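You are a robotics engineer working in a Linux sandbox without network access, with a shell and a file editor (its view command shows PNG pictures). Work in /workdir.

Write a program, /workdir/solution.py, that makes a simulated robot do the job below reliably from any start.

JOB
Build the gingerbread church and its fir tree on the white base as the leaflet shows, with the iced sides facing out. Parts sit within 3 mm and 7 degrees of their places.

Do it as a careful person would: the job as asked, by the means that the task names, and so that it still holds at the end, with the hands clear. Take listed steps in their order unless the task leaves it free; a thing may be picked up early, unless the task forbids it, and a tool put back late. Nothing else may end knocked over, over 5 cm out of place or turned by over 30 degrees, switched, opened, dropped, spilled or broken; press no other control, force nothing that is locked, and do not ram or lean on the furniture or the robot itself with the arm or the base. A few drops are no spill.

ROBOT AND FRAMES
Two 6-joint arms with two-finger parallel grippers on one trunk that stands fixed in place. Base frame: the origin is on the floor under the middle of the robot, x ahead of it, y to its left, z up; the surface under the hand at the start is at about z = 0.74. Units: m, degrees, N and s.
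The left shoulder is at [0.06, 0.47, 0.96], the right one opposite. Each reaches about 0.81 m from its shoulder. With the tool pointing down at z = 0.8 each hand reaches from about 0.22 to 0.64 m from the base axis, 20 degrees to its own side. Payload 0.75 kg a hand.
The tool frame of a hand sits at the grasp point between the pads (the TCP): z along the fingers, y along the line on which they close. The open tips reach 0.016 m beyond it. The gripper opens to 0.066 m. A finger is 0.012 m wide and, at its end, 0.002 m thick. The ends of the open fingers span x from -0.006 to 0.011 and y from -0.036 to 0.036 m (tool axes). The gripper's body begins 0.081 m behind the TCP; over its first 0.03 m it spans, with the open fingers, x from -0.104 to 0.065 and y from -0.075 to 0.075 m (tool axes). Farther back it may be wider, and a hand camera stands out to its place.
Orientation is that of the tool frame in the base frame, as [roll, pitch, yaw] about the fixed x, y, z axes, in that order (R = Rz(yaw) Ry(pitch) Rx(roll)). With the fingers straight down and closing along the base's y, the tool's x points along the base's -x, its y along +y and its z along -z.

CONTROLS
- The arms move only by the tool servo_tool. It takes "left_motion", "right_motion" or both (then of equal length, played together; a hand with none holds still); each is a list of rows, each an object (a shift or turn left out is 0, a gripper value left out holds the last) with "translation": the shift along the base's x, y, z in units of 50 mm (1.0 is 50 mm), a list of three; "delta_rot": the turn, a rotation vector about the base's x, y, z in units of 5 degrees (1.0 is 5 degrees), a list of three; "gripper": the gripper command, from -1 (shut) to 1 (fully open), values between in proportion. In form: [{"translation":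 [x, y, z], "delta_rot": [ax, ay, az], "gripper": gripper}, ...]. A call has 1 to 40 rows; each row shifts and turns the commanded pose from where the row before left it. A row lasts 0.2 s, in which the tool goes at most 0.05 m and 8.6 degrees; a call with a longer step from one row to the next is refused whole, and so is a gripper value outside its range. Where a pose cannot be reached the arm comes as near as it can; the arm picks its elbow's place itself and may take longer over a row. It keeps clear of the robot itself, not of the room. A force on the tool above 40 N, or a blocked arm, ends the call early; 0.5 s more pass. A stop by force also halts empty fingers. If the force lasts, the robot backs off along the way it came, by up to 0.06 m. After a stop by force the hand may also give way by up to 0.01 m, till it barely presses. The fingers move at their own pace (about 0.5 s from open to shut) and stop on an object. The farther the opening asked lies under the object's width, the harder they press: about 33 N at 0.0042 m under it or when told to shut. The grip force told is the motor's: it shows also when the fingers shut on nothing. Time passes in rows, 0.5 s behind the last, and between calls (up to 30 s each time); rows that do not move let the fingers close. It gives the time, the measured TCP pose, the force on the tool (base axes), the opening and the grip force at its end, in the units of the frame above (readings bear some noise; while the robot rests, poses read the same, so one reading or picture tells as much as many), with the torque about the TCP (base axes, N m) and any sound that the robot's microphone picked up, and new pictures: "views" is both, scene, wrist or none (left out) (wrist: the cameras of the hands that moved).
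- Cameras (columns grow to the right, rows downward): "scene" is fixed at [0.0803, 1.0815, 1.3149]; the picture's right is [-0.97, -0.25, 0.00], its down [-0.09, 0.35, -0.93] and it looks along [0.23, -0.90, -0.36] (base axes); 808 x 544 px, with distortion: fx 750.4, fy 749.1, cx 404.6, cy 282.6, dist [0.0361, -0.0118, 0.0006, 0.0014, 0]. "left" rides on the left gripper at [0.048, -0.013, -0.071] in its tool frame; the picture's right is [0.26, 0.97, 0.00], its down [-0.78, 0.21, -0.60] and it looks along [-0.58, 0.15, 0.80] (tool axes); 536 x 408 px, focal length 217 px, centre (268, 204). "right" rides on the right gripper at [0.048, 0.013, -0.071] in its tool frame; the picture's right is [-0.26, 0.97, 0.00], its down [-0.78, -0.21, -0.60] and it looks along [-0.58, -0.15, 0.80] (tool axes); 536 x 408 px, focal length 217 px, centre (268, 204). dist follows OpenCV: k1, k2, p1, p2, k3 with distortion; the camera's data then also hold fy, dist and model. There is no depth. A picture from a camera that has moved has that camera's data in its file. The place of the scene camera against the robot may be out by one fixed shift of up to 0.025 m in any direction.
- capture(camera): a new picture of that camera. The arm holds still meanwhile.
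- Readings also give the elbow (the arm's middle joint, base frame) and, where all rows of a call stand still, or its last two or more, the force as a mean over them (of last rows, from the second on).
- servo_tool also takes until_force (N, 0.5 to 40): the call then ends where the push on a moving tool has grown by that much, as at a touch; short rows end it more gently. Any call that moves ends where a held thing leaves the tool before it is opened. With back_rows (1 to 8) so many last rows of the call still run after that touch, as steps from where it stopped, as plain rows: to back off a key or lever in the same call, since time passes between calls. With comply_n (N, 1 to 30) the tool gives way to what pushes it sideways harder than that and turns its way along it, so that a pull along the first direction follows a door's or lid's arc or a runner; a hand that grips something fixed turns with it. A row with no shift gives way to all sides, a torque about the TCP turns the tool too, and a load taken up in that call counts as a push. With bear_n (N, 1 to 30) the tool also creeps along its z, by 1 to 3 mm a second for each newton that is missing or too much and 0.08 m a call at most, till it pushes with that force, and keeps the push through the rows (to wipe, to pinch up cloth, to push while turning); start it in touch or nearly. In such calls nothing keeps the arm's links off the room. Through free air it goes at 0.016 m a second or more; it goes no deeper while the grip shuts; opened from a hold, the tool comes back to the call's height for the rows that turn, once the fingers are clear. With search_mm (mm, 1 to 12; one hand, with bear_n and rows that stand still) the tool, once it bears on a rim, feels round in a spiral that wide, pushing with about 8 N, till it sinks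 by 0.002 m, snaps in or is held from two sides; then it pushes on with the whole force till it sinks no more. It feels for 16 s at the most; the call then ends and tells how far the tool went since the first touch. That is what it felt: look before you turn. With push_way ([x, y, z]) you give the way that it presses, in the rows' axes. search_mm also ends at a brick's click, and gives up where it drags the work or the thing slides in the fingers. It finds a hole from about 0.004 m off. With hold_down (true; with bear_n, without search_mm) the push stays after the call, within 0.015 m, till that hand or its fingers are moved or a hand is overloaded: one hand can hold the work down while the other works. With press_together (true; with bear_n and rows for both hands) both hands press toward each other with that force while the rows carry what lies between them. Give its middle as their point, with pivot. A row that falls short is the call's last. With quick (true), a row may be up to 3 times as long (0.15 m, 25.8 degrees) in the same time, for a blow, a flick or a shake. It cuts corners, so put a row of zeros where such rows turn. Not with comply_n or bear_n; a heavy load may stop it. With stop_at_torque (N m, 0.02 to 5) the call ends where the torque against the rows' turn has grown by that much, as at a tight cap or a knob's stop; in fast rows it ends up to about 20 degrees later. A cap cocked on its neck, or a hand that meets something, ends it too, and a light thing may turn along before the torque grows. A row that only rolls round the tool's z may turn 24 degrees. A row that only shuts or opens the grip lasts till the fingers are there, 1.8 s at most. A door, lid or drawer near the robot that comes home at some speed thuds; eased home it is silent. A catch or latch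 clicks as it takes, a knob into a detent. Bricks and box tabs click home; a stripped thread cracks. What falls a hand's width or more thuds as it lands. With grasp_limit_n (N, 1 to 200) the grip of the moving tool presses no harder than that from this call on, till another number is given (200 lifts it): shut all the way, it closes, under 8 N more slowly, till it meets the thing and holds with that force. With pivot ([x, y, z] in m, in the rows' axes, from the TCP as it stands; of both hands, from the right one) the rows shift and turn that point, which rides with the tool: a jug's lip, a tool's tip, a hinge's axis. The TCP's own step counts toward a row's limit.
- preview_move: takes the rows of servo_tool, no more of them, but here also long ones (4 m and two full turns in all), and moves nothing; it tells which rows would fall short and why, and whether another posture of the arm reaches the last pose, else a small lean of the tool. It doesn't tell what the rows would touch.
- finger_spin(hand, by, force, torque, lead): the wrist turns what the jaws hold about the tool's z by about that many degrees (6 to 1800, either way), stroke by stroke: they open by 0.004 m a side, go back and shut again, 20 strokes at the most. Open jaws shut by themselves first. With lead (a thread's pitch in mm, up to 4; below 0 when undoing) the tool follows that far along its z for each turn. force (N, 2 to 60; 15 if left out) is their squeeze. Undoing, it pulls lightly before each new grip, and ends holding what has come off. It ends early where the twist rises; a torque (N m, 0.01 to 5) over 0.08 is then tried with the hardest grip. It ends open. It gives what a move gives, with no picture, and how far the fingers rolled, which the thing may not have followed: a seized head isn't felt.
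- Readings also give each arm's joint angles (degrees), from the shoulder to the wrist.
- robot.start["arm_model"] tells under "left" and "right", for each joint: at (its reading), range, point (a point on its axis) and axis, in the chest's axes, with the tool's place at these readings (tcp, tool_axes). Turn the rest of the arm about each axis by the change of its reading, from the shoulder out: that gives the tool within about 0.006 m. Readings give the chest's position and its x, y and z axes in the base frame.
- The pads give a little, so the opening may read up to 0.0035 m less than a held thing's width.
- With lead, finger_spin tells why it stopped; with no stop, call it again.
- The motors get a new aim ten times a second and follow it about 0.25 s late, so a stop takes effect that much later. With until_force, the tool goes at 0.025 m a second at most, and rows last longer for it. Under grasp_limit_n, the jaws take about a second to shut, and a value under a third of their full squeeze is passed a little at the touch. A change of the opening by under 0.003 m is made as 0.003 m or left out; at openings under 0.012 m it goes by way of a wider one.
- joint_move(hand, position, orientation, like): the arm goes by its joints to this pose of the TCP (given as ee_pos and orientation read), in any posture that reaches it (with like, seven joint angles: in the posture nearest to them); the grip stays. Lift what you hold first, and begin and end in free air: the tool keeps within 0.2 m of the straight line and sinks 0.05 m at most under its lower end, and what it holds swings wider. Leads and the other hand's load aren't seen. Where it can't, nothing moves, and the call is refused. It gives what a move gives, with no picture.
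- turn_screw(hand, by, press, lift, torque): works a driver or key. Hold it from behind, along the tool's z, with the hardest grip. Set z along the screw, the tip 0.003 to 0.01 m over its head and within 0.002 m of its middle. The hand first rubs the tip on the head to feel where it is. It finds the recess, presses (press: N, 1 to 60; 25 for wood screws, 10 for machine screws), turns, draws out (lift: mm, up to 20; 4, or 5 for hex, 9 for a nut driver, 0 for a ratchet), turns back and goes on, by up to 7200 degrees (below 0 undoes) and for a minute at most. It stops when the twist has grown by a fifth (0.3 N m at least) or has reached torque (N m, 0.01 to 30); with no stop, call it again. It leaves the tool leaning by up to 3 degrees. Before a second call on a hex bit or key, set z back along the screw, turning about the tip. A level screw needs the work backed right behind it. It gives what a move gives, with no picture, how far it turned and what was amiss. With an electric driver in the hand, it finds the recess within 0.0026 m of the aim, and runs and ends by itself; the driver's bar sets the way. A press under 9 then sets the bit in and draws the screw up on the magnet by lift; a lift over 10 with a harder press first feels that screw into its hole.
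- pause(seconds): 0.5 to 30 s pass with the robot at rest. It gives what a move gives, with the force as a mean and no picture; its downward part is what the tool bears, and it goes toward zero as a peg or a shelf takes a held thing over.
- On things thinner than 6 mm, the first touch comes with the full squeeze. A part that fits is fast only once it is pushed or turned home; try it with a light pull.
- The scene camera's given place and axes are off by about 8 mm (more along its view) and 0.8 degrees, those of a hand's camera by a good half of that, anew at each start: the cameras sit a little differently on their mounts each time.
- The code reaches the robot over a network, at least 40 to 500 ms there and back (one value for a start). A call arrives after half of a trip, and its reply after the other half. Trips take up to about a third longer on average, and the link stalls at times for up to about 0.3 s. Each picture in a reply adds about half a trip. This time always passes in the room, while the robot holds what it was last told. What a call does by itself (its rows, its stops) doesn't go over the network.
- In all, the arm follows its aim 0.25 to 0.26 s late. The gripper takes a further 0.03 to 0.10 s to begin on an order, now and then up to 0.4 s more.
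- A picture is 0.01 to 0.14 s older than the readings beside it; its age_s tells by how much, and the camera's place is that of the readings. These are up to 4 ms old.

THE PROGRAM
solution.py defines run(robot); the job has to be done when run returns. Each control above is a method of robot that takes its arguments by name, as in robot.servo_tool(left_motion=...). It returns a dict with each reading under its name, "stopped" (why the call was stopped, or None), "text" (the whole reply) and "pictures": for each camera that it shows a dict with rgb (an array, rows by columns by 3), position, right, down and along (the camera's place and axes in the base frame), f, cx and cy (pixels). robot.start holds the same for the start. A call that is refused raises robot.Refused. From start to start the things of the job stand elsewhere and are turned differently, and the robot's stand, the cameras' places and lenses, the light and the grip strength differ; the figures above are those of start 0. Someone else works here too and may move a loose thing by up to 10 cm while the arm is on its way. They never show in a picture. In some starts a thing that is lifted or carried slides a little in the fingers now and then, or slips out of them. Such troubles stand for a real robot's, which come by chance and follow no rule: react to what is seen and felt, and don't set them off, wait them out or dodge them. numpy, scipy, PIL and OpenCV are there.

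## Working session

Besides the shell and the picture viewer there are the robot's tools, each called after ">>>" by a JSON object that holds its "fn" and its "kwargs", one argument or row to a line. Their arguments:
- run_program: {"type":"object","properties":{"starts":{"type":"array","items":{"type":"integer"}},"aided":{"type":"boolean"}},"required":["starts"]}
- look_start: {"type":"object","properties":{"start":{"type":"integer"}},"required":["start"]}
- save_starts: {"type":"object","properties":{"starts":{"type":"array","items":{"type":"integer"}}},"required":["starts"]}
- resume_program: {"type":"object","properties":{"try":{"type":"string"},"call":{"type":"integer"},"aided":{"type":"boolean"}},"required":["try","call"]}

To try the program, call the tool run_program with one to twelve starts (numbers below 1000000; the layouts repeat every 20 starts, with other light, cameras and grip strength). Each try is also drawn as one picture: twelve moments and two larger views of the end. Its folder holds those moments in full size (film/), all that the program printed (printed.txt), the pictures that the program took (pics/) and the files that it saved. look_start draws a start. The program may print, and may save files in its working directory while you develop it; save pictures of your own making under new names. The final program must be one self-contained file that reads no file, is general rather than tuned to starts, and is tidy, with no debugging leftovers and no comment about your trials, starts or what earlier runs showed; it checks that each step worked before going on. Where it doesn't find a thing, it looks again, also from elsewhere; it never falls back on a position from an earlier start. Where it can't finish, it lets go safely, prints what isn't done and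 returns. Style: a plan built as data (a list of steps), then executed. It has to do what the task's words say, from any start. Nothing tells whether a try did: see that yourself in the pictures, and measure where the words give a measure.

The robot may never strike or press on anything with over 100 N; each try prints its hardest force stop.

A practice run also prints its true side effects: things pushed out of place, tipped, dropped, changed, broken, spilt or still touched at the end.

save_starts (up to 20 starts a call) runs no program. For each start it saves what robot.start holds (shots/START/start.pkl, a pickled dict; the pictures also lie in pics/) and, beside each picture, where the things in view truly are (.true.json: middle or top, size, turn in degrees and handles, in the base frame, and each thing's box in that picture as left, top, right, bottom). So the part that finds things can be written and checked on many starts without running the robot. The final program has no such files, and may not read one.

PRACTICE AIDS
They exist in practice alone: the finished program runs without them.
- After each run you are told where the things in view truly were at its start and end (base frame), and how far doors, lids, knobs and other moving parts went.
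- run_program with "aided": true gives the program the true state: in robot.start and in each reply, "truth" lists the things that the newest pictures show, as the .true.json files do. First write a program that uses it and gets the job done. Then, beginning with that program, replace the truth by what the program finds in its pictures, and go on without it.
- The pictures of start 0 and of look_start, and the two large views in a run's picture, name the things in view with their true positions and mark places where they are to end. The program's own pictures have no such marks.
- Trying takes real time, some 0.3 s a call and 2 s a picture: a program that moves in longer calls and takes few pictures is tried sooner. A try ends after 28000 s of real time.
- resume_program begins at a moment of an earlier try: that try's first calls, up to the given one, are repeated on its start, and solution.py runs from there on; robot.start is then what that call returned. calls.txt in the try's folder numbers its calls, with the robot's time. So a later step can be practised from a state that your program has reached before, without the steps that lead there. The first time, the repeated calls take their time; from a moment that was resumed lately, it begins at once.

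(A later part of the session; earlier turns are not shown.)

```bash
cd /workdir && ls runs | tail -3 && grep -E "^[0-9]" runs/031_start53/out.txt | grep -v " line " | cut -c1-220 | head -120
```

```text
029_start72
030_start53
031_start53
256 transfer 1.5 peppermint stick right [0. 0. 3.] t10
257 #0 r t686/7 peppermint stick 460 0.70 4560 0.99 | 0.80 0.70 0.71
258 #1 r t690/14 peppermint stick 473 0.49 7595 0.93 | 0.69 0.49 0.51
258 grasp [-1.41 -0.43 -0.37 | 0.09 -0.01 -0.20]
260 STOP False stopped in row 2 (right hand): the held thing left the tool; the commanded pose is now the measured one time: 694.7
260 shut 1.75 9.50 1.90
262 shut 2.09 9.10 3.70
263 #2 r t700/36 peppermint stick 385 0.59 6583 0.94 | 0.85 0.59 0.64
264 #3 r t708/54 peppermint stick 382 0.69 7086 0.93 | 0.88 0.69 0.68 0.62
267 #4 r t718/76 peppermint stick 418 0.36 6746 0.92 | 0.82 0.36 0.48
267 above [1.45 0.83 16.42 | -0.05 0.20 -0.02]
271 #5 r t726/92 peppermint stick 475 0.75 4394 0.98 | 0.89 0.75 0.75
271 EVENT before [ 55.9  -0.  116.8]
272 #6 r t731/99 peppermint stick 357 0.76 2546 1.00 | 0.93
272 gauge [ 55.7  -0.1 116.1]
272 #7 r t731/99 peppermint stick 330 0.82 2530 1.00 | 0.94
272 EVENT after [ 57.1  -0.1 116. ] [[0.475, -0.159, 0.85], [0.545, -0.158, 0.85], [0.51, -0.158, 0.867]]
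272 PLACED peppermint stick [-0.91 -0.08 -0.77 | -0.15 0.16 -0.19] [-0.1  0.9 -0.8]
273 #8 r t735/107 peppermint stick 458 0.75 4478 0.98 | 0.89 0.75 0.76
274 #9 r t739/114 peppermint stick 486 0.70 7305 0.93 | 0.79 0.70 0.71
274 grasp [-0.56 -0.25 1.50 | -0.01 0.11 -0.12]
276 shut 1.75 10.30 3.30
278 shut 1.92 10.30 4.70
279 TROUBLE the peppermint stick slipped out of the fingers
280 #10 r t750/141 peppermint stick 569 0.27 7394 0.77 | 0.92 0.27 0.32 0.34
281 #11 r t754/148 peppermint stick 557 0.31 7417 0.78 | 0.92 0.13 0.31 TAKEN [-0.15 0.38 0.15 | 0.44 -1.90 -0.97]
281 grasp [-0.51 1.17 -0.80 | 0.67 -0.29 0.15]
285 shut 1.75 7.60 0.00
287 shut 2.27 7.20 0.20
289 shut 2.80 6.50 0.10
291 shut 3.32 7.20 0.10
292 TROUBLE the peppermint stick was not between the fingers
293 #12 r t773/174 peppermint stick 544 0.45 6285 0.81 | 0.91 0.27 0.42 TAKEN [-1.90 0.48 0.44 | 2.34 2.80 -0.42] 0.45 TAKEN [-12.79 -0.06 4.46 | 2.12 1.47 -0.14]
293 TROUBLE the peppermint stick has moved
294 #13 r t776/181 peppermint stick 465 0.40 6398 0.72 | 0.86 0.08 0.02 0.40 TAKEN [2.97 0.93 3.45 | 0.08 25.18 1.10] 0.37
294 TROUBLE the peppermint stick has moved
295 #14 r t781/189 peppermint stick 428 0.04 6396 0.50 | 0.83 0.04 0.00 0.00 0.25
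295 TROUBLE the peppermint stick is not where it was
296 #15 r t786/198 peppermint stick 475 0.07 6395 0.61 | 0.81 0.07 0.04 0.08
296 TROUBLE the peppermint stick is not where it was
297 #16 r t791/207 peppermint stick 437 0.06 6288 0.86 | 0.68 0.06 0.04 0.05
298 #17 r t797/216 peppermint stick 444 0.07 6219 1.00 | 0.73 0.07 0.02 0.00
298 grasp [1.37 -19.04 4.61 | -25.92 -2.35 1.40]
300 shut 1.75 8.40 0.10
302 shut 2.27 8.40 0.00
304 shut 2.80 6.80 0.00
306 shut 3.32 8.00 0.10
307 TROUBLE the peppermint stick was not between the fingers
308 STOP True None time: 820.3
308 TROUBLE the right arm was stopped
```

```bash
cd /workdir && cat solution.py | head -80; wc -l src/*; cat dev/s.sh dev/lg.sh
```

```text
import sys; sys.path.insert(0,'/workdir/dev')
from harness import *
import k_skills
def run(robot):
    robot=Counted(robot); log=Log(robot)
    arms,first,robot.n=pickle.load(open('/workdir/runs/029_start53/state10.pkl','rb'))
    for a in arms: a.robot=robot
    w=arms[0].world; line=k_skills.line_up; D=[0]
    k_skills.line_up=lambda arm,t:line(arm,lambda:shifted(t(),np.array([0,D[0],0])))
    g=k_skills.gauge
    def gg(arm,s):
        s.local=s.local@pose((np.random.uniform(-7,7),0,0)); log.p('EVENT before',s.local[:3,3]); g(arm,s); log.p('EVENT after',s.local[:3,3],[t['centre'] for t in arm.reply['truth'] if 'stick' in t['name'] or 'roof' in t['name']])
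    k_skills.gauge=gg
    try:
        carry_out(PLAN[10],arms); s=w.the(STICK); a=arms[1]; grip=a.grip._replace(tool=backed(a.grip.tool,3))
        for d in (4,0,-5,0,7,0,-9,0):
            D[0]=d; s.placed=False; w.jostle()
            try: grasp(a,s,grip); leave(a,PLAN[10],w.the(BASE),a)
            except Trouble as t: log.p('TROUBLE',t)
    except Exception: traceback.print_exc(file=log.out)
      0 src/__pycache__
     98 src/a_geom.py
    124 src/c_render.py
    133 src/d_match.py
    194 src/e_shapes.py
    121 src/f_kin.py
    377 src/g_world.py
    148 src/h_arm.py
    399 src/i_plan.py
    276 src/j_find.py
    394 src/k_skills.py
     77 src/l_main.py
   2341 total
for d in /workdir/runs/$1_*; do echo $d; grep -E "TROUBLE|STOP|Error|transfer.*->|EVENT" $d/out.txt | cut -c1-170; grep PLACED $d/out.txt | sed -E 's/^([0-9]+) PLACED (....)[a-z ]*\[.*\] (\[.*\])/\2\3/' | tr -s ' ' | tr '\n' ' '; echo; tail -2 $d/out.txt | cut -c1-100; done
awk -v a=$2 -v b=$3 '$1>=a && $1<=b' /workdir/runs/$1/out.txt | grep -E '^[0-9]' | cut -c1-${4:-170}wc: src/__pycache__: Is a directory
```

```bash
cd /workdir && cat src/k_skills.py
```

```text
from j_find import *  # DEV

# ---------------------------------------------------------------- taking, passing on and placing

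# shape: what is placed; anchor: the shape that it goes on; place: its pose on that; turns: yaws that do equally well;
# ways: rows of poses (against the place) that it may come in by; rim: how high it would sit if it missed its socket;
# release: where its place leaves it play, the pose (against the place) at which it is lined up and let go
Step = namedtuple("Step", "shape anchor place turns ways rim release", defaults=[None])


def check_seen(thing):
    if thing.area > 150 and thing.alike + 50 / thing.area < (0.45 if thing.match > 0.15 else 0.8):
        raise Lost(thing, "is not where it was")


def squeezed(part, arm):
    """The part as it looks in the grip: a little thinner between the fingers."""
    axis, middle = inv(part.local)[:3, 1], part.shape.middle
    thinner = np.eye(3) - (0.02 + 0.0006 * arm.squeeze) * np.outer(axis, axis)
    return Mesh(moved(part.shape.mesh.faces, pose(middle, thinner) @ pose(-middle)))


def shut(arm, part, grip):
    """Closes on the part no harder than it takes, and ties the part to the hand."""
    bite = grip.bite
    for allowance in (1, 0.8, 0.5, 0):
        arm.move(opening=grip.width - bite, rest=3)
        note("shut", bite, arm.opening, arm.squeeze)  # DEV
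        if arm.squeeze > max(allowance * grip.force, 2 * EMPTY):
            break
        bite += min(0.1 + (1.1 * grip.force - arm.squeeze) / 8, 0.3 * grip.bite)
        arm.move(opening=slackened(grip), rest=2)
    else:
        raise Lost(part, "was not between the fingers")
    if arm.opening > grip.width + 2:
        arm.move(opening=grip.opening, rest=2)
        raise Lost(part, "does not lie between the fingers as it should")
    hold = inv(part.pose) @ arm.pose @ pose(PAD)
    part.attach(arm)
    part.unsettle(spread((0.3, 1.0, 0.3), (2.0, 0.7, 1.5)), hold)
    square = 0.8 if grip.flat else 50
    arm.world.pin(part, arm, pose(PAD), inv(grip.tool), spread((50, 0.3, 50), (square, 50, square)))
    arm.held, part.mesh = part, squeezed(part, arm)


def grasp(arm, part, grip):
    arm.grip, planned = grip, part.local @ grip.tool

    def check_there():
        check_seen(part)
        if part.edges > 600 and (part.match < 0.05 or part.alike < 0.72):
            raise Lost(part, "does not lie as it seemed to")
        if norm(gap(part.local @ grip.tool, planned)[:3]) > 10:
            raise Trouble(f"the {part.name} has moved")

    travel(arm, backed(part.pose @ grip.tool), grip.opening, look=part)
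    check_there()
    arm.move(arm.straight(backed(part.pose @ grip.tool, 30), backed(part.pose @ grip.tool, 1)), look=part, pace=0.4)
    check_there()
    note("grasp", gap(arm.pose, part.pose @ grip.tool))  # DEV
    arm.settle(part.pose @ grip.tool)
    shut(arm, part, grip)


def pick(arm, part, grip):
    make_room(arm, arm.joints_for(shifted(part.pose @ grip.tool, [0 * UP, LIFT * UP])))
    grasp(arm, part, grip)
    arm.move(arm.straight(raised(arm.pose, part)), pace=0.2, look=True)


def let_go(arm, parent=None, groove=None):
    """Opens the hand and draws it back; the part stays with the parent, or with the other hand.

    groove: a pose on the parent into which the part drops, except along its length.
    """
    part, arm.held = arm.held, None
    if parent:
        part.attach(parent)
        part.mesh = part.shape.mesh
        part.unsettle(spread(1.5, 2.5), pose(part.shape.boxes[0, 0]))
        arm.world.jostle()
    if groove is not None:
        part.put(parent, parent.pose @ groove @ at((inv(groove) @ part.local)[0, 3], 0), spread((3, 0.7, 0.6), 0.8))
    arm.move([arm.q], slackened(arm.grip), rest=1, touching=True)
    arm.move(arm.straight(backed(arm.pose)), pace=0.4, look=parent and part)


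def lead(arm, places, **how):
    """Moves the held part straight through these poses."""
    arm.move(arm.straight(*[place @ inv(arm.held.local) for place in places]), **how)


def hover(arm, target):
    """Brings the held part to rest at a pose."""
    for _ in range(4):
        lead(arm, [target], pace=0.08)
        off = gap(arm.held.pose, target)
        note("hover", off[:3], arm.force)  # DEV
        if norm(off[:2]) < 1.6 and abs(off[2]) < 2:
            return


def size_up(part, eyes):
    """Looks at a part with one camera after the other for as long as that shifts it."""
    for eye in (eyes[::-1] * 2)[:4]:
        before = part.local
        eye.look(part)
        if max(misplacement(part, part.parent.pose @ before)) < 2:
            return


def feel_in(arm, home, rim, eyes):
    """Lowers the held part in short presses; where it lands on the rim, lifts it and aims anew."""
    part, chance = arm.held, np.random.default_rng(0)
    firm = 7.4 + 0.09 * arm.grip.force  # newtons felt plus millimetres of lag that mean it goes no deeper

    def height():
        return part.pose[2, 3] - home()[2, 3]

    top = rim
    for misses in range(24):
        aside = chance.uniform(-1, 1, 2) * min(0.1 * misses, 1.5)
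        hover(arm, shifted(home(), (*aside, top + 3)))
        aim = top - 3.5
        while True:
            lead(arm, [shifted(home(), (*aside, aim))], pace=0.06, touching=True)
            note("peck", misses, aside, untwist(inv(home()) @ part.pose), aim, arm.force, arm.squeeze)  # DEV
            if arm.force[2] + height() - aim > firm or height() - aim > 7 or height() < 0.5:
                break
            aim = min(aim - 1.5, max(height() - (3.5 if height() > rim - 5 else 7), -2.5))
        arm.world.jostle()
        if height() < max(rim - 4, 3.5) or misses % 3 == 1:
            if misses % 6 == 4:
                part.unsettle(play_of(part).near / 2, play_of(part).pivot)
                arm.look()
            size_up(part, eyes)
            note("seen", untwist(inv(home()) @ part.pose))  # DEV
            if height() < 2 + 0.3 * min(misses, 0.8 * rim):
                return
        top = height()
    raise Trouble(f"the {part.name} does not go into its place")


def set_down(arm, place):
    """Puts the held part back on its stand or down on the mat."""
    part = arm.held
    on_stand = part.stand and norm(gap(place, part.stand.pose)[:2]) < 5
    support, rim = (part.stand, part.stand.shape.size[2]) if on_stand else (arm.world.things[0], 4)
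    local = inv(support.pose) @ place
    travel(arm, shifted(place, UP * LIFT) @ inv(part.local), look=True)
    lead(arm, [shifted(support.pose @ local, UP * (rim + 4))], pace=0.3)
    feel_in(arm, lambda: support.pose @ local, rim, [arm])
    let_go(arm, support)


def pass_on(move):
    """Leaves the part to the taker, from hand to hand or by putting it down."""
    if move.in_air:
        travel(move.arm, move.meeting @ inv(move.part.local), look=True)
        grasp(move.taker, move.part, move.second)
        let_go(move.arm)
        park(move.arm)
    else:
        set_down(move.arm, move.meeting)
        pick(move.taker, move.part, move.second)


def offset(part, home):
    """The way from where the middle of a part belongs to where it is."""
    return apply(part.pose, part.shape.middle) - apply(home, part.shape.middle)


def misplacement(part, home):
    """How far a part is from where it belongs, in millimetres and degrees."""
    turn = rotvec(home[:3, :3].T @ part.pose[:3, :3]) * ([0, 1, 1] if part.shape is STICK else 1)
    return norm(offset(part, home)), norm(turn) / DEG


def line_up(arm, target):
    """Brings the held part to rest exactly where it is to be let go."""
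    for attempt in range(10):
        arm.world.jostle()
        lead(arm, [target()], pace=0.1, look=attempt % 4 == 0 and arm.held.shape is not STICK)
        off = offset(arm.held, target())
        note("line", untwist(inv(target()) @ arm.held.pose), arm.force)  # DEV
        if attempt and norm(off) > 6:
            raise Trouble(f"the {arm.held.name} does not line up with its place")
        if max(norm(off[:2]), abs(off[2]) / 2, misplacement(arm.held, target())[1] / 2) < 0.5 + 0.07 * attempt:
            return


def watch(arm, part, stops):
    """Has the free arm look from the side at a part that the other will lead through these poses."""
    outline = box_balls(part.shape, stops[-2])[:, :3]
    lower = outline[outline[:, 2] < outline[:, 2].min() + 50]
    sides = [stops[-1][:3, :3] @ (0.55 * x, y, 0) + 0.65 * UP for x, y in product((-1, 1), repeat=2)]
    tool = viewpoint(arm, lower[::len(lower) // 14 + 1], sides, 150,
                     [*(stops @ inv(part.local)), backed(stops[-1] @ inv(part.local))])
    if tool is None or part.shape is STICK:  # from the side it is white on the white leaflet
        park(arm)
        return []
    if norm(gap(tool, arm.pose)) > 1:
        travel(arm, tool, WIDEST)
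    return [arm]


def gauge(arm, stick):
    """Looks down on the stick with both ends in view, as only they show how far along its groove it lies."""
    tool = viewpoint(arm, apply(stick.pose, [(-65, 0, 5), (65, 0, 5)]), [UP], 170, [parking(arm.other)])
    if tool is not None:
        travel(arm, tool, WIDEST, look=True)
        slides = pose(np.outer(np.linspace(-16, 16, 65), (1, 0, 0)))
        worth = Palette(arm.view, arm.camera.pose, stick, 700).worth(stick.pose @ slides)
        stick.local = stick.local @ slides[np.convolve(worth, np.ones(5), "same").argmax()]
        note("gauge", stick.local[:3, 3])  # DEV
        stick.unsettle(spread((2, 0, 0), 0))
        arm.study()


def nearest_turn(part, step, anchor):
    turns = [at(0, 0, 0, yaw) for yaw in step.turns]
    return max(turns, key=lambda turn: (anchor.pose @ step.place @ turn)[:3, 0] @ part.pose[:3, 0])


def sign_off(part, step, anchor, failures):
    """Counts the step as done if the part sits in its place; one with play may yet be slid sideways."""
    local = step.place @ nearest_turn(part, step, anchor)
    sideways = 1 if step.release is None else 0.15 if part.shape is STICK else 0.55
    off = offset(part, anchor.pose @ local) * (sideways, sideways, 1)
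    if norm(off) < 3.5 + 0.2 * failures and misplacement(part, anchor.pose @ local)[1] < 6:
        part.attach(anchor)
        part.placed, part.due, part.snug = step, anchor.due @ local, step.release is None
        play = 0.5 if part.snug else 2.0
        part.world.pin(part, anchor, step.place, local, spread((play, play, 0.3), (0.7, 0.3, 1)))
    return part.placed


def leave(arm, step, anchor, witness):
    """Lets go of a part in its place and makes sure that it has stayed there."""
    part, turn = arm.held, nearest_turn(arm.held, step, anchor)
    local = step.place @ turn
    if step.release is not None:
        line_up(arm, lambda: arm.world.the(BASE).pose @ anchor.due @ step.place @ step.release @ turn)
    let_go(arm, anchor, None if step.rim else local)
    if part.shape is STICK:
        gauge(arm, part)
    elif witness is not arm and max(misplacement(part, anchor.pose @ local)) > 1.2:
        witness.look(part)
    note("PLACED", part.name, untwist(inv(anchor.pose @ local) @ part.pose), offset(part, arm.world.the(BASE).pose @ anchor.due @ local))  # DEV
    check_seen(part)
    if not sign_off(part, step, anchor, len(arm.failed)):
        shift, angle = misplacement(part, anchor.pose @ local)
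        raise Trouble(f"the {part.name} sits {shift:.0f} mm and {angle:.0f} degrees off")


def place(arm, step, anchor, yaw, way):
    part, turn = arm.held, at(0, 0, 0, yaw)

    def home():
        return anchor.pose @ step.place @ turn

    first, *way = [inv(turn) @ stop @ turn for stop in way]
    travel(arm, home() @ first @ inv(part.local), look=part)
    eyes = [arm] + watch(arm.other, part, home() @ [first, *way, np.eye(4)])
    if part.match < 0.35:
        size_up(part, eyes)
    lead(arm, home() @ [first, way[0]], pace=0.35)
    size_up(part, eyes)
    check_seen(anchor)
    if way[1:]:
        lead(arm, home() @ way[1:], pace=0.3, look=part)
    note("above", untwist(inv(home()) @ part.pose))  # DEV
    if step.rim:
        feel_in(arm, lambda: home() @ pose(rotation=way[-1][:3, :3]), step.rim, eyes)
    leave(arm, step, anchor, eyes[-1])


def ways_of(step, anchor):
    last = np.eye(4) if step.rim else step.release
    return np.array([anchor.pose @ step.place @ np.array([*way, last]) @ at(0, 0, 0, yaw)
                     for yaw, way in product(step.turns, step.ways)])


def carry_out(step, arms):
    """Fetches a part for the step and places it."""
    anchor = arms[0].world.the(step.anchor)
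    parts = [thing for thing in anchor.world.things if thing.shape is step.shape and not thing.placed]
    parts = [part for part in parts if part.parent is anchor or part.haunts] or parts
    if not any(arm.held for arm in arms) and sign_off(parts[0], step, anchor, 0):
        return
    for _ in range(4):
        move = best_transfer(arms, parts, ways_of(step, anchor))
        note("transfer", move)  # DEV
        if not move.arm.held:
            pick(move.arm, move.part, move.grip)
        if move.meeting is None:
            return place(move.arm, step, anchor, *list(product(step.turns, step.ways))[move.way])
        pass_on(move)
    raise Trouble(f"no grip suits the {step.shape.name}")


def true_up(arms):
    """Slides back each placed part that a close look shows to have strayed within its play, the lowest first."""
    world = arms[0].world

    def strayed(part, tolerance):
        return part.placed and not part.snug and norm(offset(part, world.the(BASE).pose @ part.due)[:2]) > tolerance

    for tolerance, part in product((1.9, 2.2, 2.5), sorted(world.things, key=lambda thing: thing.pose[2, 3])):
        if not strayed(part, tolerance):
            continue
        note("EVENT strayed", part.name, offset(part, world.the(BASE).pose @ part.due))  # DEV
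        step, anchor, grips = part.placed, part.parent, GRIPS[part.shape]
        costs = np.vstack([taking_costs(arm, part, [part.pose], grips) for arm in arms]) + [grip.cost for grip in grips]
        if costs.min() < np.inf:
            arm, grip = list(product(arms, grips))[costs.argmin()]
            park(arm.other)
            world.jostle()
            if part.shape is STICK:
                gauge(arm, part)
                grip = grip._replace(tool=backed(grip.tool, 3))  # keeps the fingertips off the roofs
            else:
                travel(arm, backed(part.pose @ grip.tool), grip.opening, look=part)
            if strayed(part, tolerance):
                part.placed = False
                grasp(arm, part, grip)
                leave(arm, step, anchor, arm)


def look_over(arms):
    """Makes sure from both sides that all that was placed is still there."""
    world = arms[0].world
    for arm in arms:
        park(arm.other)
        if glance(arm, world.the(BASE).pose[:2, 3], (-0.6, 0.7 * SIDE[arm.hand], 1), 330):
            note("over", *[(t.name, int(t.area), float(t.alike), t.match) for t in world.things if t.placed])  # DEV
            for thing in world.things:
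                if thing.placed:
                    check_seen(thing)


# ---------------------------------------------------------------- after a mishap


def withdraw(arm):
    """Gets a hand that is close to something clear: straight up with a part, straight back without."""
    if Obstacles(arm).gaps(arm.q[None], loaded_balls(arm))[0] < 8:
        arm.move(arm.straight(raised(arm.pose, arm.held) if arm.held else backed(arm.pose)), pace=0.3, look=True)


def get_clear(arms):
    """Settles which hand holds the part, if any, and gets both clear of the work."""
    for arm in arms:
        if arm.grip:
            arm.failed.append(arm.grip)
            if not arm.held and arm.opening < slackened(arm.grip) - 3:
                arm.move(opening=slackened(arm.grip), rest=2)
    for arm in arms:
        if arm.held and arm.held.parent is not arm:
            if arm.other.held:
                let_go(arm)
            else:
                arm.held.attach(arm)
    for arm in sorted(arms, key=lambda arm: arm.held is not None):
        with suppress(Trouble):
            withdraw(arm)


def find_again(arms, lost, step):
    """Looks for what has gone missing: first around where it was, then everywhere."""
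    world, spots = arms[0].world, []
    if lost in world.things and not any(arm.held is lost for arm in arms):
        homes = [t.pose @ step.place for t in world.things if t.shape is step.anchor and lost.shape is step.shape]
        homes += list(resting_places(lost)) if lost.stand else []
        lost.haunts = [lost.pose] + [home for home in homes if norm(gap(home, lost.pose)[:2]) < 60]
        spots = [lost.pose[:2, 3] + aside for aside in ((0, -70), (50, 0), (0, 70), (-50, 0))]
        lost.mesh, lost.placed = lost.shape.mesh, lost.shape is BASE
        world.things.remove(lost)
        world.missing.append(lost)
    for where in (spots, world.spots):
        search([arm for arm in arms if not arm.held], where)


def put_away(arm):
    """Sets down a part that cannot be placed: on its stand if that is in reach, or else on the mat."""
    part = arm.held
    for places in (resting_places(part), *[free_places(part, lie) for lie in (*lies(part.shape), np.eye(4))]):
        costs = taking_costs(arm, part, places, [present_grip(arm)])[:, 0]
        if costs.min() < np.inf:
            with suppress(Trouble):
                set_down(arm, places[costs.argmin()])
            if not arm.held:
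                return
            withdraw(arm)
```

```bash
cd /workdir && cat src/l_main.py src/h_arm.py
```

```text
from k_skills import *  # DEV

# ---------------------------------------------------------------- the plan, in the leaflet's order

PITCH = 35.6 * DEG  # of the roofs
ONE_WAY, BOTH_WAYS = (0,), (0, 180)
INTO_SLOT = [[at(0, 0, 42), at(0, 0, 20)]]
BETWEEN_GABLES = [[at(0, 0, 82, yaw), at(0, 0, 26, yaw), at(0, 0, 20)] for yaw in (-25, 25)]
AGAINST_TOWER = [[at(0, -22, 45), pose((0, -4, 20), rx(1.2 * DEG))]]
JUST_ABOVE = at(0, 0, 1.3)

PLAN = [
    Step(GABLE, BASE, at(NAVE - 61, 0, FLOOR, -90), ONE_WAY, INTO_SLOT, TAB),
    Step(GABLE, BASE, at(NAVE + 61, 0, FLOOR, 90), ONE_WAY, INTO_SLOT, TAB),
    Step(LONG_WALL, BASE, at(NAVE, 41, FLOOR, 180), ONE_WAY, BETWEEN_GABLES, TAB),
    Step(LONG_WALL, BASE, at(NAVE, -41, FLOOR, 0), ONE_WAY, BETWEEN_GABLES, TAB),
    Step(NARROW_WALL, BASE, at(TOWER + 23, 0, FLOOR, 90), ONE_WAY, [[at(0, 15, 42), at(0, 0, 20)]], TAB),
    Step(NARROW_WALL, BASE, at(TOWER - 23, 0, FLOOR, -90), ONE_WAY, INTO_SLOT, TAB),
    Step(WIDE_WALL, BASE, at(TOWER, 26, FLOOR, 180), ONE_WAY, AGAINST_TOWER, TAB),
    Step(WIDE_WALL, BASE, at(TOWER, -26, FLOOR, 0), ONE_WAY, AGAINST_TOWER, TAB),
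    *[Step(ROOF, BASE, at(NAVE, 0, 0, yaw) @ pose((0, -28, 90), rx(PITCH)), BOTH_WAYS,
           [[at(0, 0, 35), at(0, 2, 13)]], 0, at(0, 1.2, 1.5)) for yaw in (180, 0)],
    Step(STICK, BASE, at(NAVE, 0, 116.8), BOTH_WAYS, [[at(8, 0, 35), at(2, 0, 16)]], 0, at(0, 0, 5.5)),
    Step(LID, BASE, at(TOWER, 0, 126), BOTH_WAYS, [[at(0, 0, 35), at(0, 0, 15)]], 7, JUST_ABOVE),
    Step(TREE_FOOT, BASE, at(*TREE, FLOOR, 90), BOTH_WAYS, INTO_SLOT, TAB),
    Step(SPIRE_FOOT, LID, at(0, 0, 7.5, 90), BOTH_WAYS, [[at(0, 0, 35), at(0, 0, 16)]], 7.5, JUST_ABOVE),
    Step(TREE_TOP, TREE_FOOT, at(0, 0, TAB, 90), BOTH_WAYS, [[at(0, 0, 70), at(0, 0, 48)]], 20),
    Step(SPIRE_TOP, SPIRE_FOOT, at(0, 0, 7.5, 90), BOTH_WAYS, [[at(0, 0, 75), at(0, 0, 55)]], 23, JUST_ABOVE),
]
ATTEMPTS = 6  # at any one step


def unfinished(world):
    return [step for step in PLAN if not any(thing.placed is step for thing in world.things)]


def build(arms):
    """Works through the plan; after a mishap it gets clear, finds what was lost and tries the step again."""
    world, mishaps = arms[0].world, []
    take_stock(arms, [step.shape for step in PLAN])
    while unfinished(world) or mishaps:
        HOOK[2](arms, mishaps)  # DEV
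        try:
            if mishaps:
                get_clear(arms)
                find_again(arms, getattr(mishaps[-1], "thing", None), (unfinished(world) or PLAN)[0])
            if world.missing:
                raise Trouble(f"the {world.missing[0].name} is nowhere to be seen")
            for step in unfinished(world)[:1]:
                carry_out(step, arms)
            true_up(arms)
            if not unfinished(world):
                look_over(arms)
            mishaps, arms[0].failed, arms[1].failed = [], [], []
        except Trouble as trouble:
            note("TROUBLE", trouble)  # DEV
            print(f"Mishap: {trouble}.")
            mishaps.append(trouble)
            if len(mishaps) == ATTEMPTS:
                raise


def run(robot):
    world = World()
    arms = [Arm(robot, world, hand) for hand in SIDE]
    arms[1].other, arms[0].other = arms
    try:
        build(arms)
    except (Trouble, robot.Refused) as trouble:
        print(f"Stopped: {trouble}. Not in place:", ", ".join(step.shape.name for step in unfinished(world)))
        with suppress(Trouble):
            get_clear(arms)
    for arm in sorted(arms, key=lambda arm: arm.held is not None):
        with suppress(Trouble):
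            if arm.held:
                put_away(arm)
            park(arm)
from g_world import *  # DEV

# ---------------------------------------------------------------- driving an arm

STICTION = np.array([0.14, 0.82, 0.3, 0.03, 0.05, 0.0]) * DEG  # how far each joint's aim has to lead it
SAG = np.array([0, -0.175, -0.07, -0.6, -0.5, 0]) * DEG  # and how much farther for each N m that it bears
PAD = np.array([4.0, 0.0, 10.0])  # the middle of the fingers' hold, in the tool's frame
EMPTY = 1.5  # newtons of squeeze under which the fingers hold nothing


class Trouble(Exception):
    """A step did not come out as it should."""


class Lost(Trouble):
    """A thing is not where it was believed to be."""

    def __init__(self, thing, how):
        super().__init__(f"the {thing.name} {how}")
        self.thing = thing


def between(path, shift=30.0, turn=6.0):
    """Joint angles along a path, in steps of at most so many millimetres and degrees."""
    out = []
    for a, b in zip(path, path[1:]):
        tools = chain("left", np.linspace(a, b, 7))[0]
        far = np.linalg.norm(np.diff(tools[:, :3], axis=0), axis=1).sum(0)
        count = int(max(far[3] / shift, norm(far[:3]) / np.sqrt(2) / (turn * DEG))) + 1
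        out += list(np.linspace(a, b, count + 1)[1:])
    return np.array(out).reshape(-1, 6)


def play_of(thing):
    """How a thing can move by itself: between the fingers, over the mat, along its groove or in its socket."""
    if isinstance(thing.parent, Arm):
        near, far = ((3, 0.5, 1), (18, 0, 3)) if thing.shape is STICK else ((3, 0.5, 3), (18, 0, 18))
        return Play(inv(thing.local) @ pose(PAD), spread(near, (2, 8, 2)), spread(far, (0, 25, 0)))
    if thing.parent.shape is MAT:
        return Play(thing.level(), spread((15, 15, 0), (0, 0, 10)), spread((40, 40, 0), (0, 0, 30)))
    if thing.shape is STICK:
        return Play(np.eye(4), spread((4, 1, 0.2), (0, 0.2, 1)), spread((12, 3, 0), (0, 0, 2)))
    return Play(pose(thing.shape.boxes[0, 0]), spread(4, 6), spread(8, 8))


class Arm(ArmModel):
    def __init__(self, robot, world, hand):
        super().__init__(world, hand)
        self.robot, self.other, self.view = robot, None, None
        self.held, self.grip, self.failed = None, None, []  # failed: the grips of attempts that went wrong
        self.read(robot.start)
        self.halt()

    def halt(self):
        """Takes the arm to be at rest where it is."""
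        self.wanted, self.lead = self.q, np.zeros(6)
        self.aim, self.unsure = self.q + SAG * gravity_torques(self.hand, self.q), 20.0  # the command, and its doubt

    def read(self, reply):
        self.reply = reply
        if self.hand in reply["pictures"]:
            self.view = View(reply["pictures"][self.hand])
        turn = Rotation.from_euler("xyz", reply[self.hand + "_orientation"], degrees=True)
        self.moved_to(joints(self.hand, pose(np.array(reply[self.hand + "_ee_pos"]) * 1000, turn.as_matrix())))
        self.opening = reply[self.hand + "_grip_width"] * 1000
        self.squeeze = reply[self.hand + "_grip_force"]
        self.force = np.array(reply[self.hand + "_wrist_force"])

    def rows(self, path, pace):
        """Rows along a path of joint angles, eased at its ends, with each aim ahead of its joint by the stiction."""
        stops = [self.wanted, *between([self.wanted, *path], 44 * pace, 7.8 * min(1.0, 1.5 * pace))]
        if len(stops) > 2 and pace > 0.15:
            ending = np.outer([0.55, 0.85, 1], stops[-1] - stops[-2]) + stops[-2]
            stops = [stops[0], 0.6 * stops[0] + 0.4 * stops[1], *stops[1:-1], *ending]
        rows = []
        for q in stops[1:]:
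            self.lead = np.clip(self.lead + 20 * (q - self.wanted), -STICTION, STICTION)
            last, self.wanted, self.aim = self.aim, q, q + self.lead + SAG * gravity_torques(self.hand, q)
            step = gap(*chain(self.hand, [self.aim, last])[0])
            count = int(max(norm(step[:3]) / 49.5, norm(step[3:]) / (8.5 * DEG))) + 1
            rows += [{"translation": (step[:3] / 50 / count).tolist(),
                      "delta_rot": (step[3:] / DEG / 5 / count).tolist()} for _ in range(count)]
        return rows

    def move(self, path=(), opening=None, look=None, pace=1.0, rest=0, touching=False):
        """Follows a path of joint angles, then looks at a thing (or, with True, at whatever is there)."""
        self.unsure += 0.1 + np.abs(np.diff([self.wanted, *path], axis=0)).sum(0).max() / (6 * DEG)
        rows = self.rows(path, pace) + [{} for _ in range(rest if len(path) else max(rest, 1))]
        if opening is not None:
            rows[0]["gripper"] = float(np.clip(2 * opening / WIDEST - 1, -1, 1))
        while rows:
            some, rows = rows[:40], rows[40:]
            views = "wrist" if look and not rows else "none"
            self.read(self.robot.servo_tool(**{self.hand + "_motion": some}, views=views))
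            short = not rows and norm(gap(*chain(self.hand, [self.wanted, self.q])[0])[:3]) > (18 if touching else 11)
            stopped = short or self.reply["stopped"] or "commanded pose" in self.reply["text"]
            if stopped:
                note("STOP", short, self.reply["stopped"], self.reply["text"][:300])  # DEV
                self.other.read(self.reply)
                self.other.halt()
                self.halt()
            for arm in (self, self.other):
                if arm.held and arm.squeeze < EMPTY:
                    part, arm.held = arm.held, None
                    raise Lost(part, "slipped out of the fingers")
            if stopped and len(path):
                raise Trouble(f"the {self.hand} arm was stopped")
        HOOK[1](self, len(path), pace, touching)  # DEV
        if len(path) and not touching:
            gain = self.unsure / (self.unsure + 1 + 6 * pace)
            self.aim, self.unsure = self.aim - gain * (self.wanted - self.q), (1 - gain) * self.unsure
        if not touching:
            self.wanted = self.q
        if look:
            self.study(self.held if look is True else look)

    def look(self, thing=True):
        self.move(look=thing, touching=True)

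    def study(self, thing=None):
        """Fits the model to the newest picture of this hand's camera, allowing for the thing to have shifted."""
        self.other.read(self.reply)
        self.view.hide_hands(self.camera.pose, (self, self.other))
        self.world.explain(self.view, self, thing, thing and play_of(thing))
        if thing and isinstance(thing.parent, Arm):
            thing.unsettle(spread((0.15, 0.05, 0.15), (0.3, 0.3, 0.2)), play_of(thing).pivot)

    def straight(self, *tools):
        """Joint angles that lead the tool straight through these poses."""
        path, last = [], self.tool_at(self.wanted)
        for tool in tools:
            step = gap(tool, last)
            count = int(max(norm(step[:3]) / 20, norm(step[3:]) / (6 * DEG))) + 1
            path += [pose(last[:3, 3] + step[:3] * k / count, rot(step[3:] * k / count) @ last[:3, :3])
                     for k in range(1, count + 1)]
            last = tool
        path = self.joints_for(np.array(path))
        if leeway(path).min() < -9 or np.abs(np.diff([self.wanted, *path], axis=0)).max() > 60 * DEG:
            raise Trouble(f"the {self.hand} hand cannot reach there")
        return path

    def settle(self, tool):
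        """Nudges the tool until its readings put it at the pose."""
        for _ in range(3):
            off = gap(tool, self.pose)
            if norm(off[:3]) < 1.5 and norm(off[3:]) < 1.5 * DEG:
                return
            self.move(self.straight(tool), pace=0.1)
```

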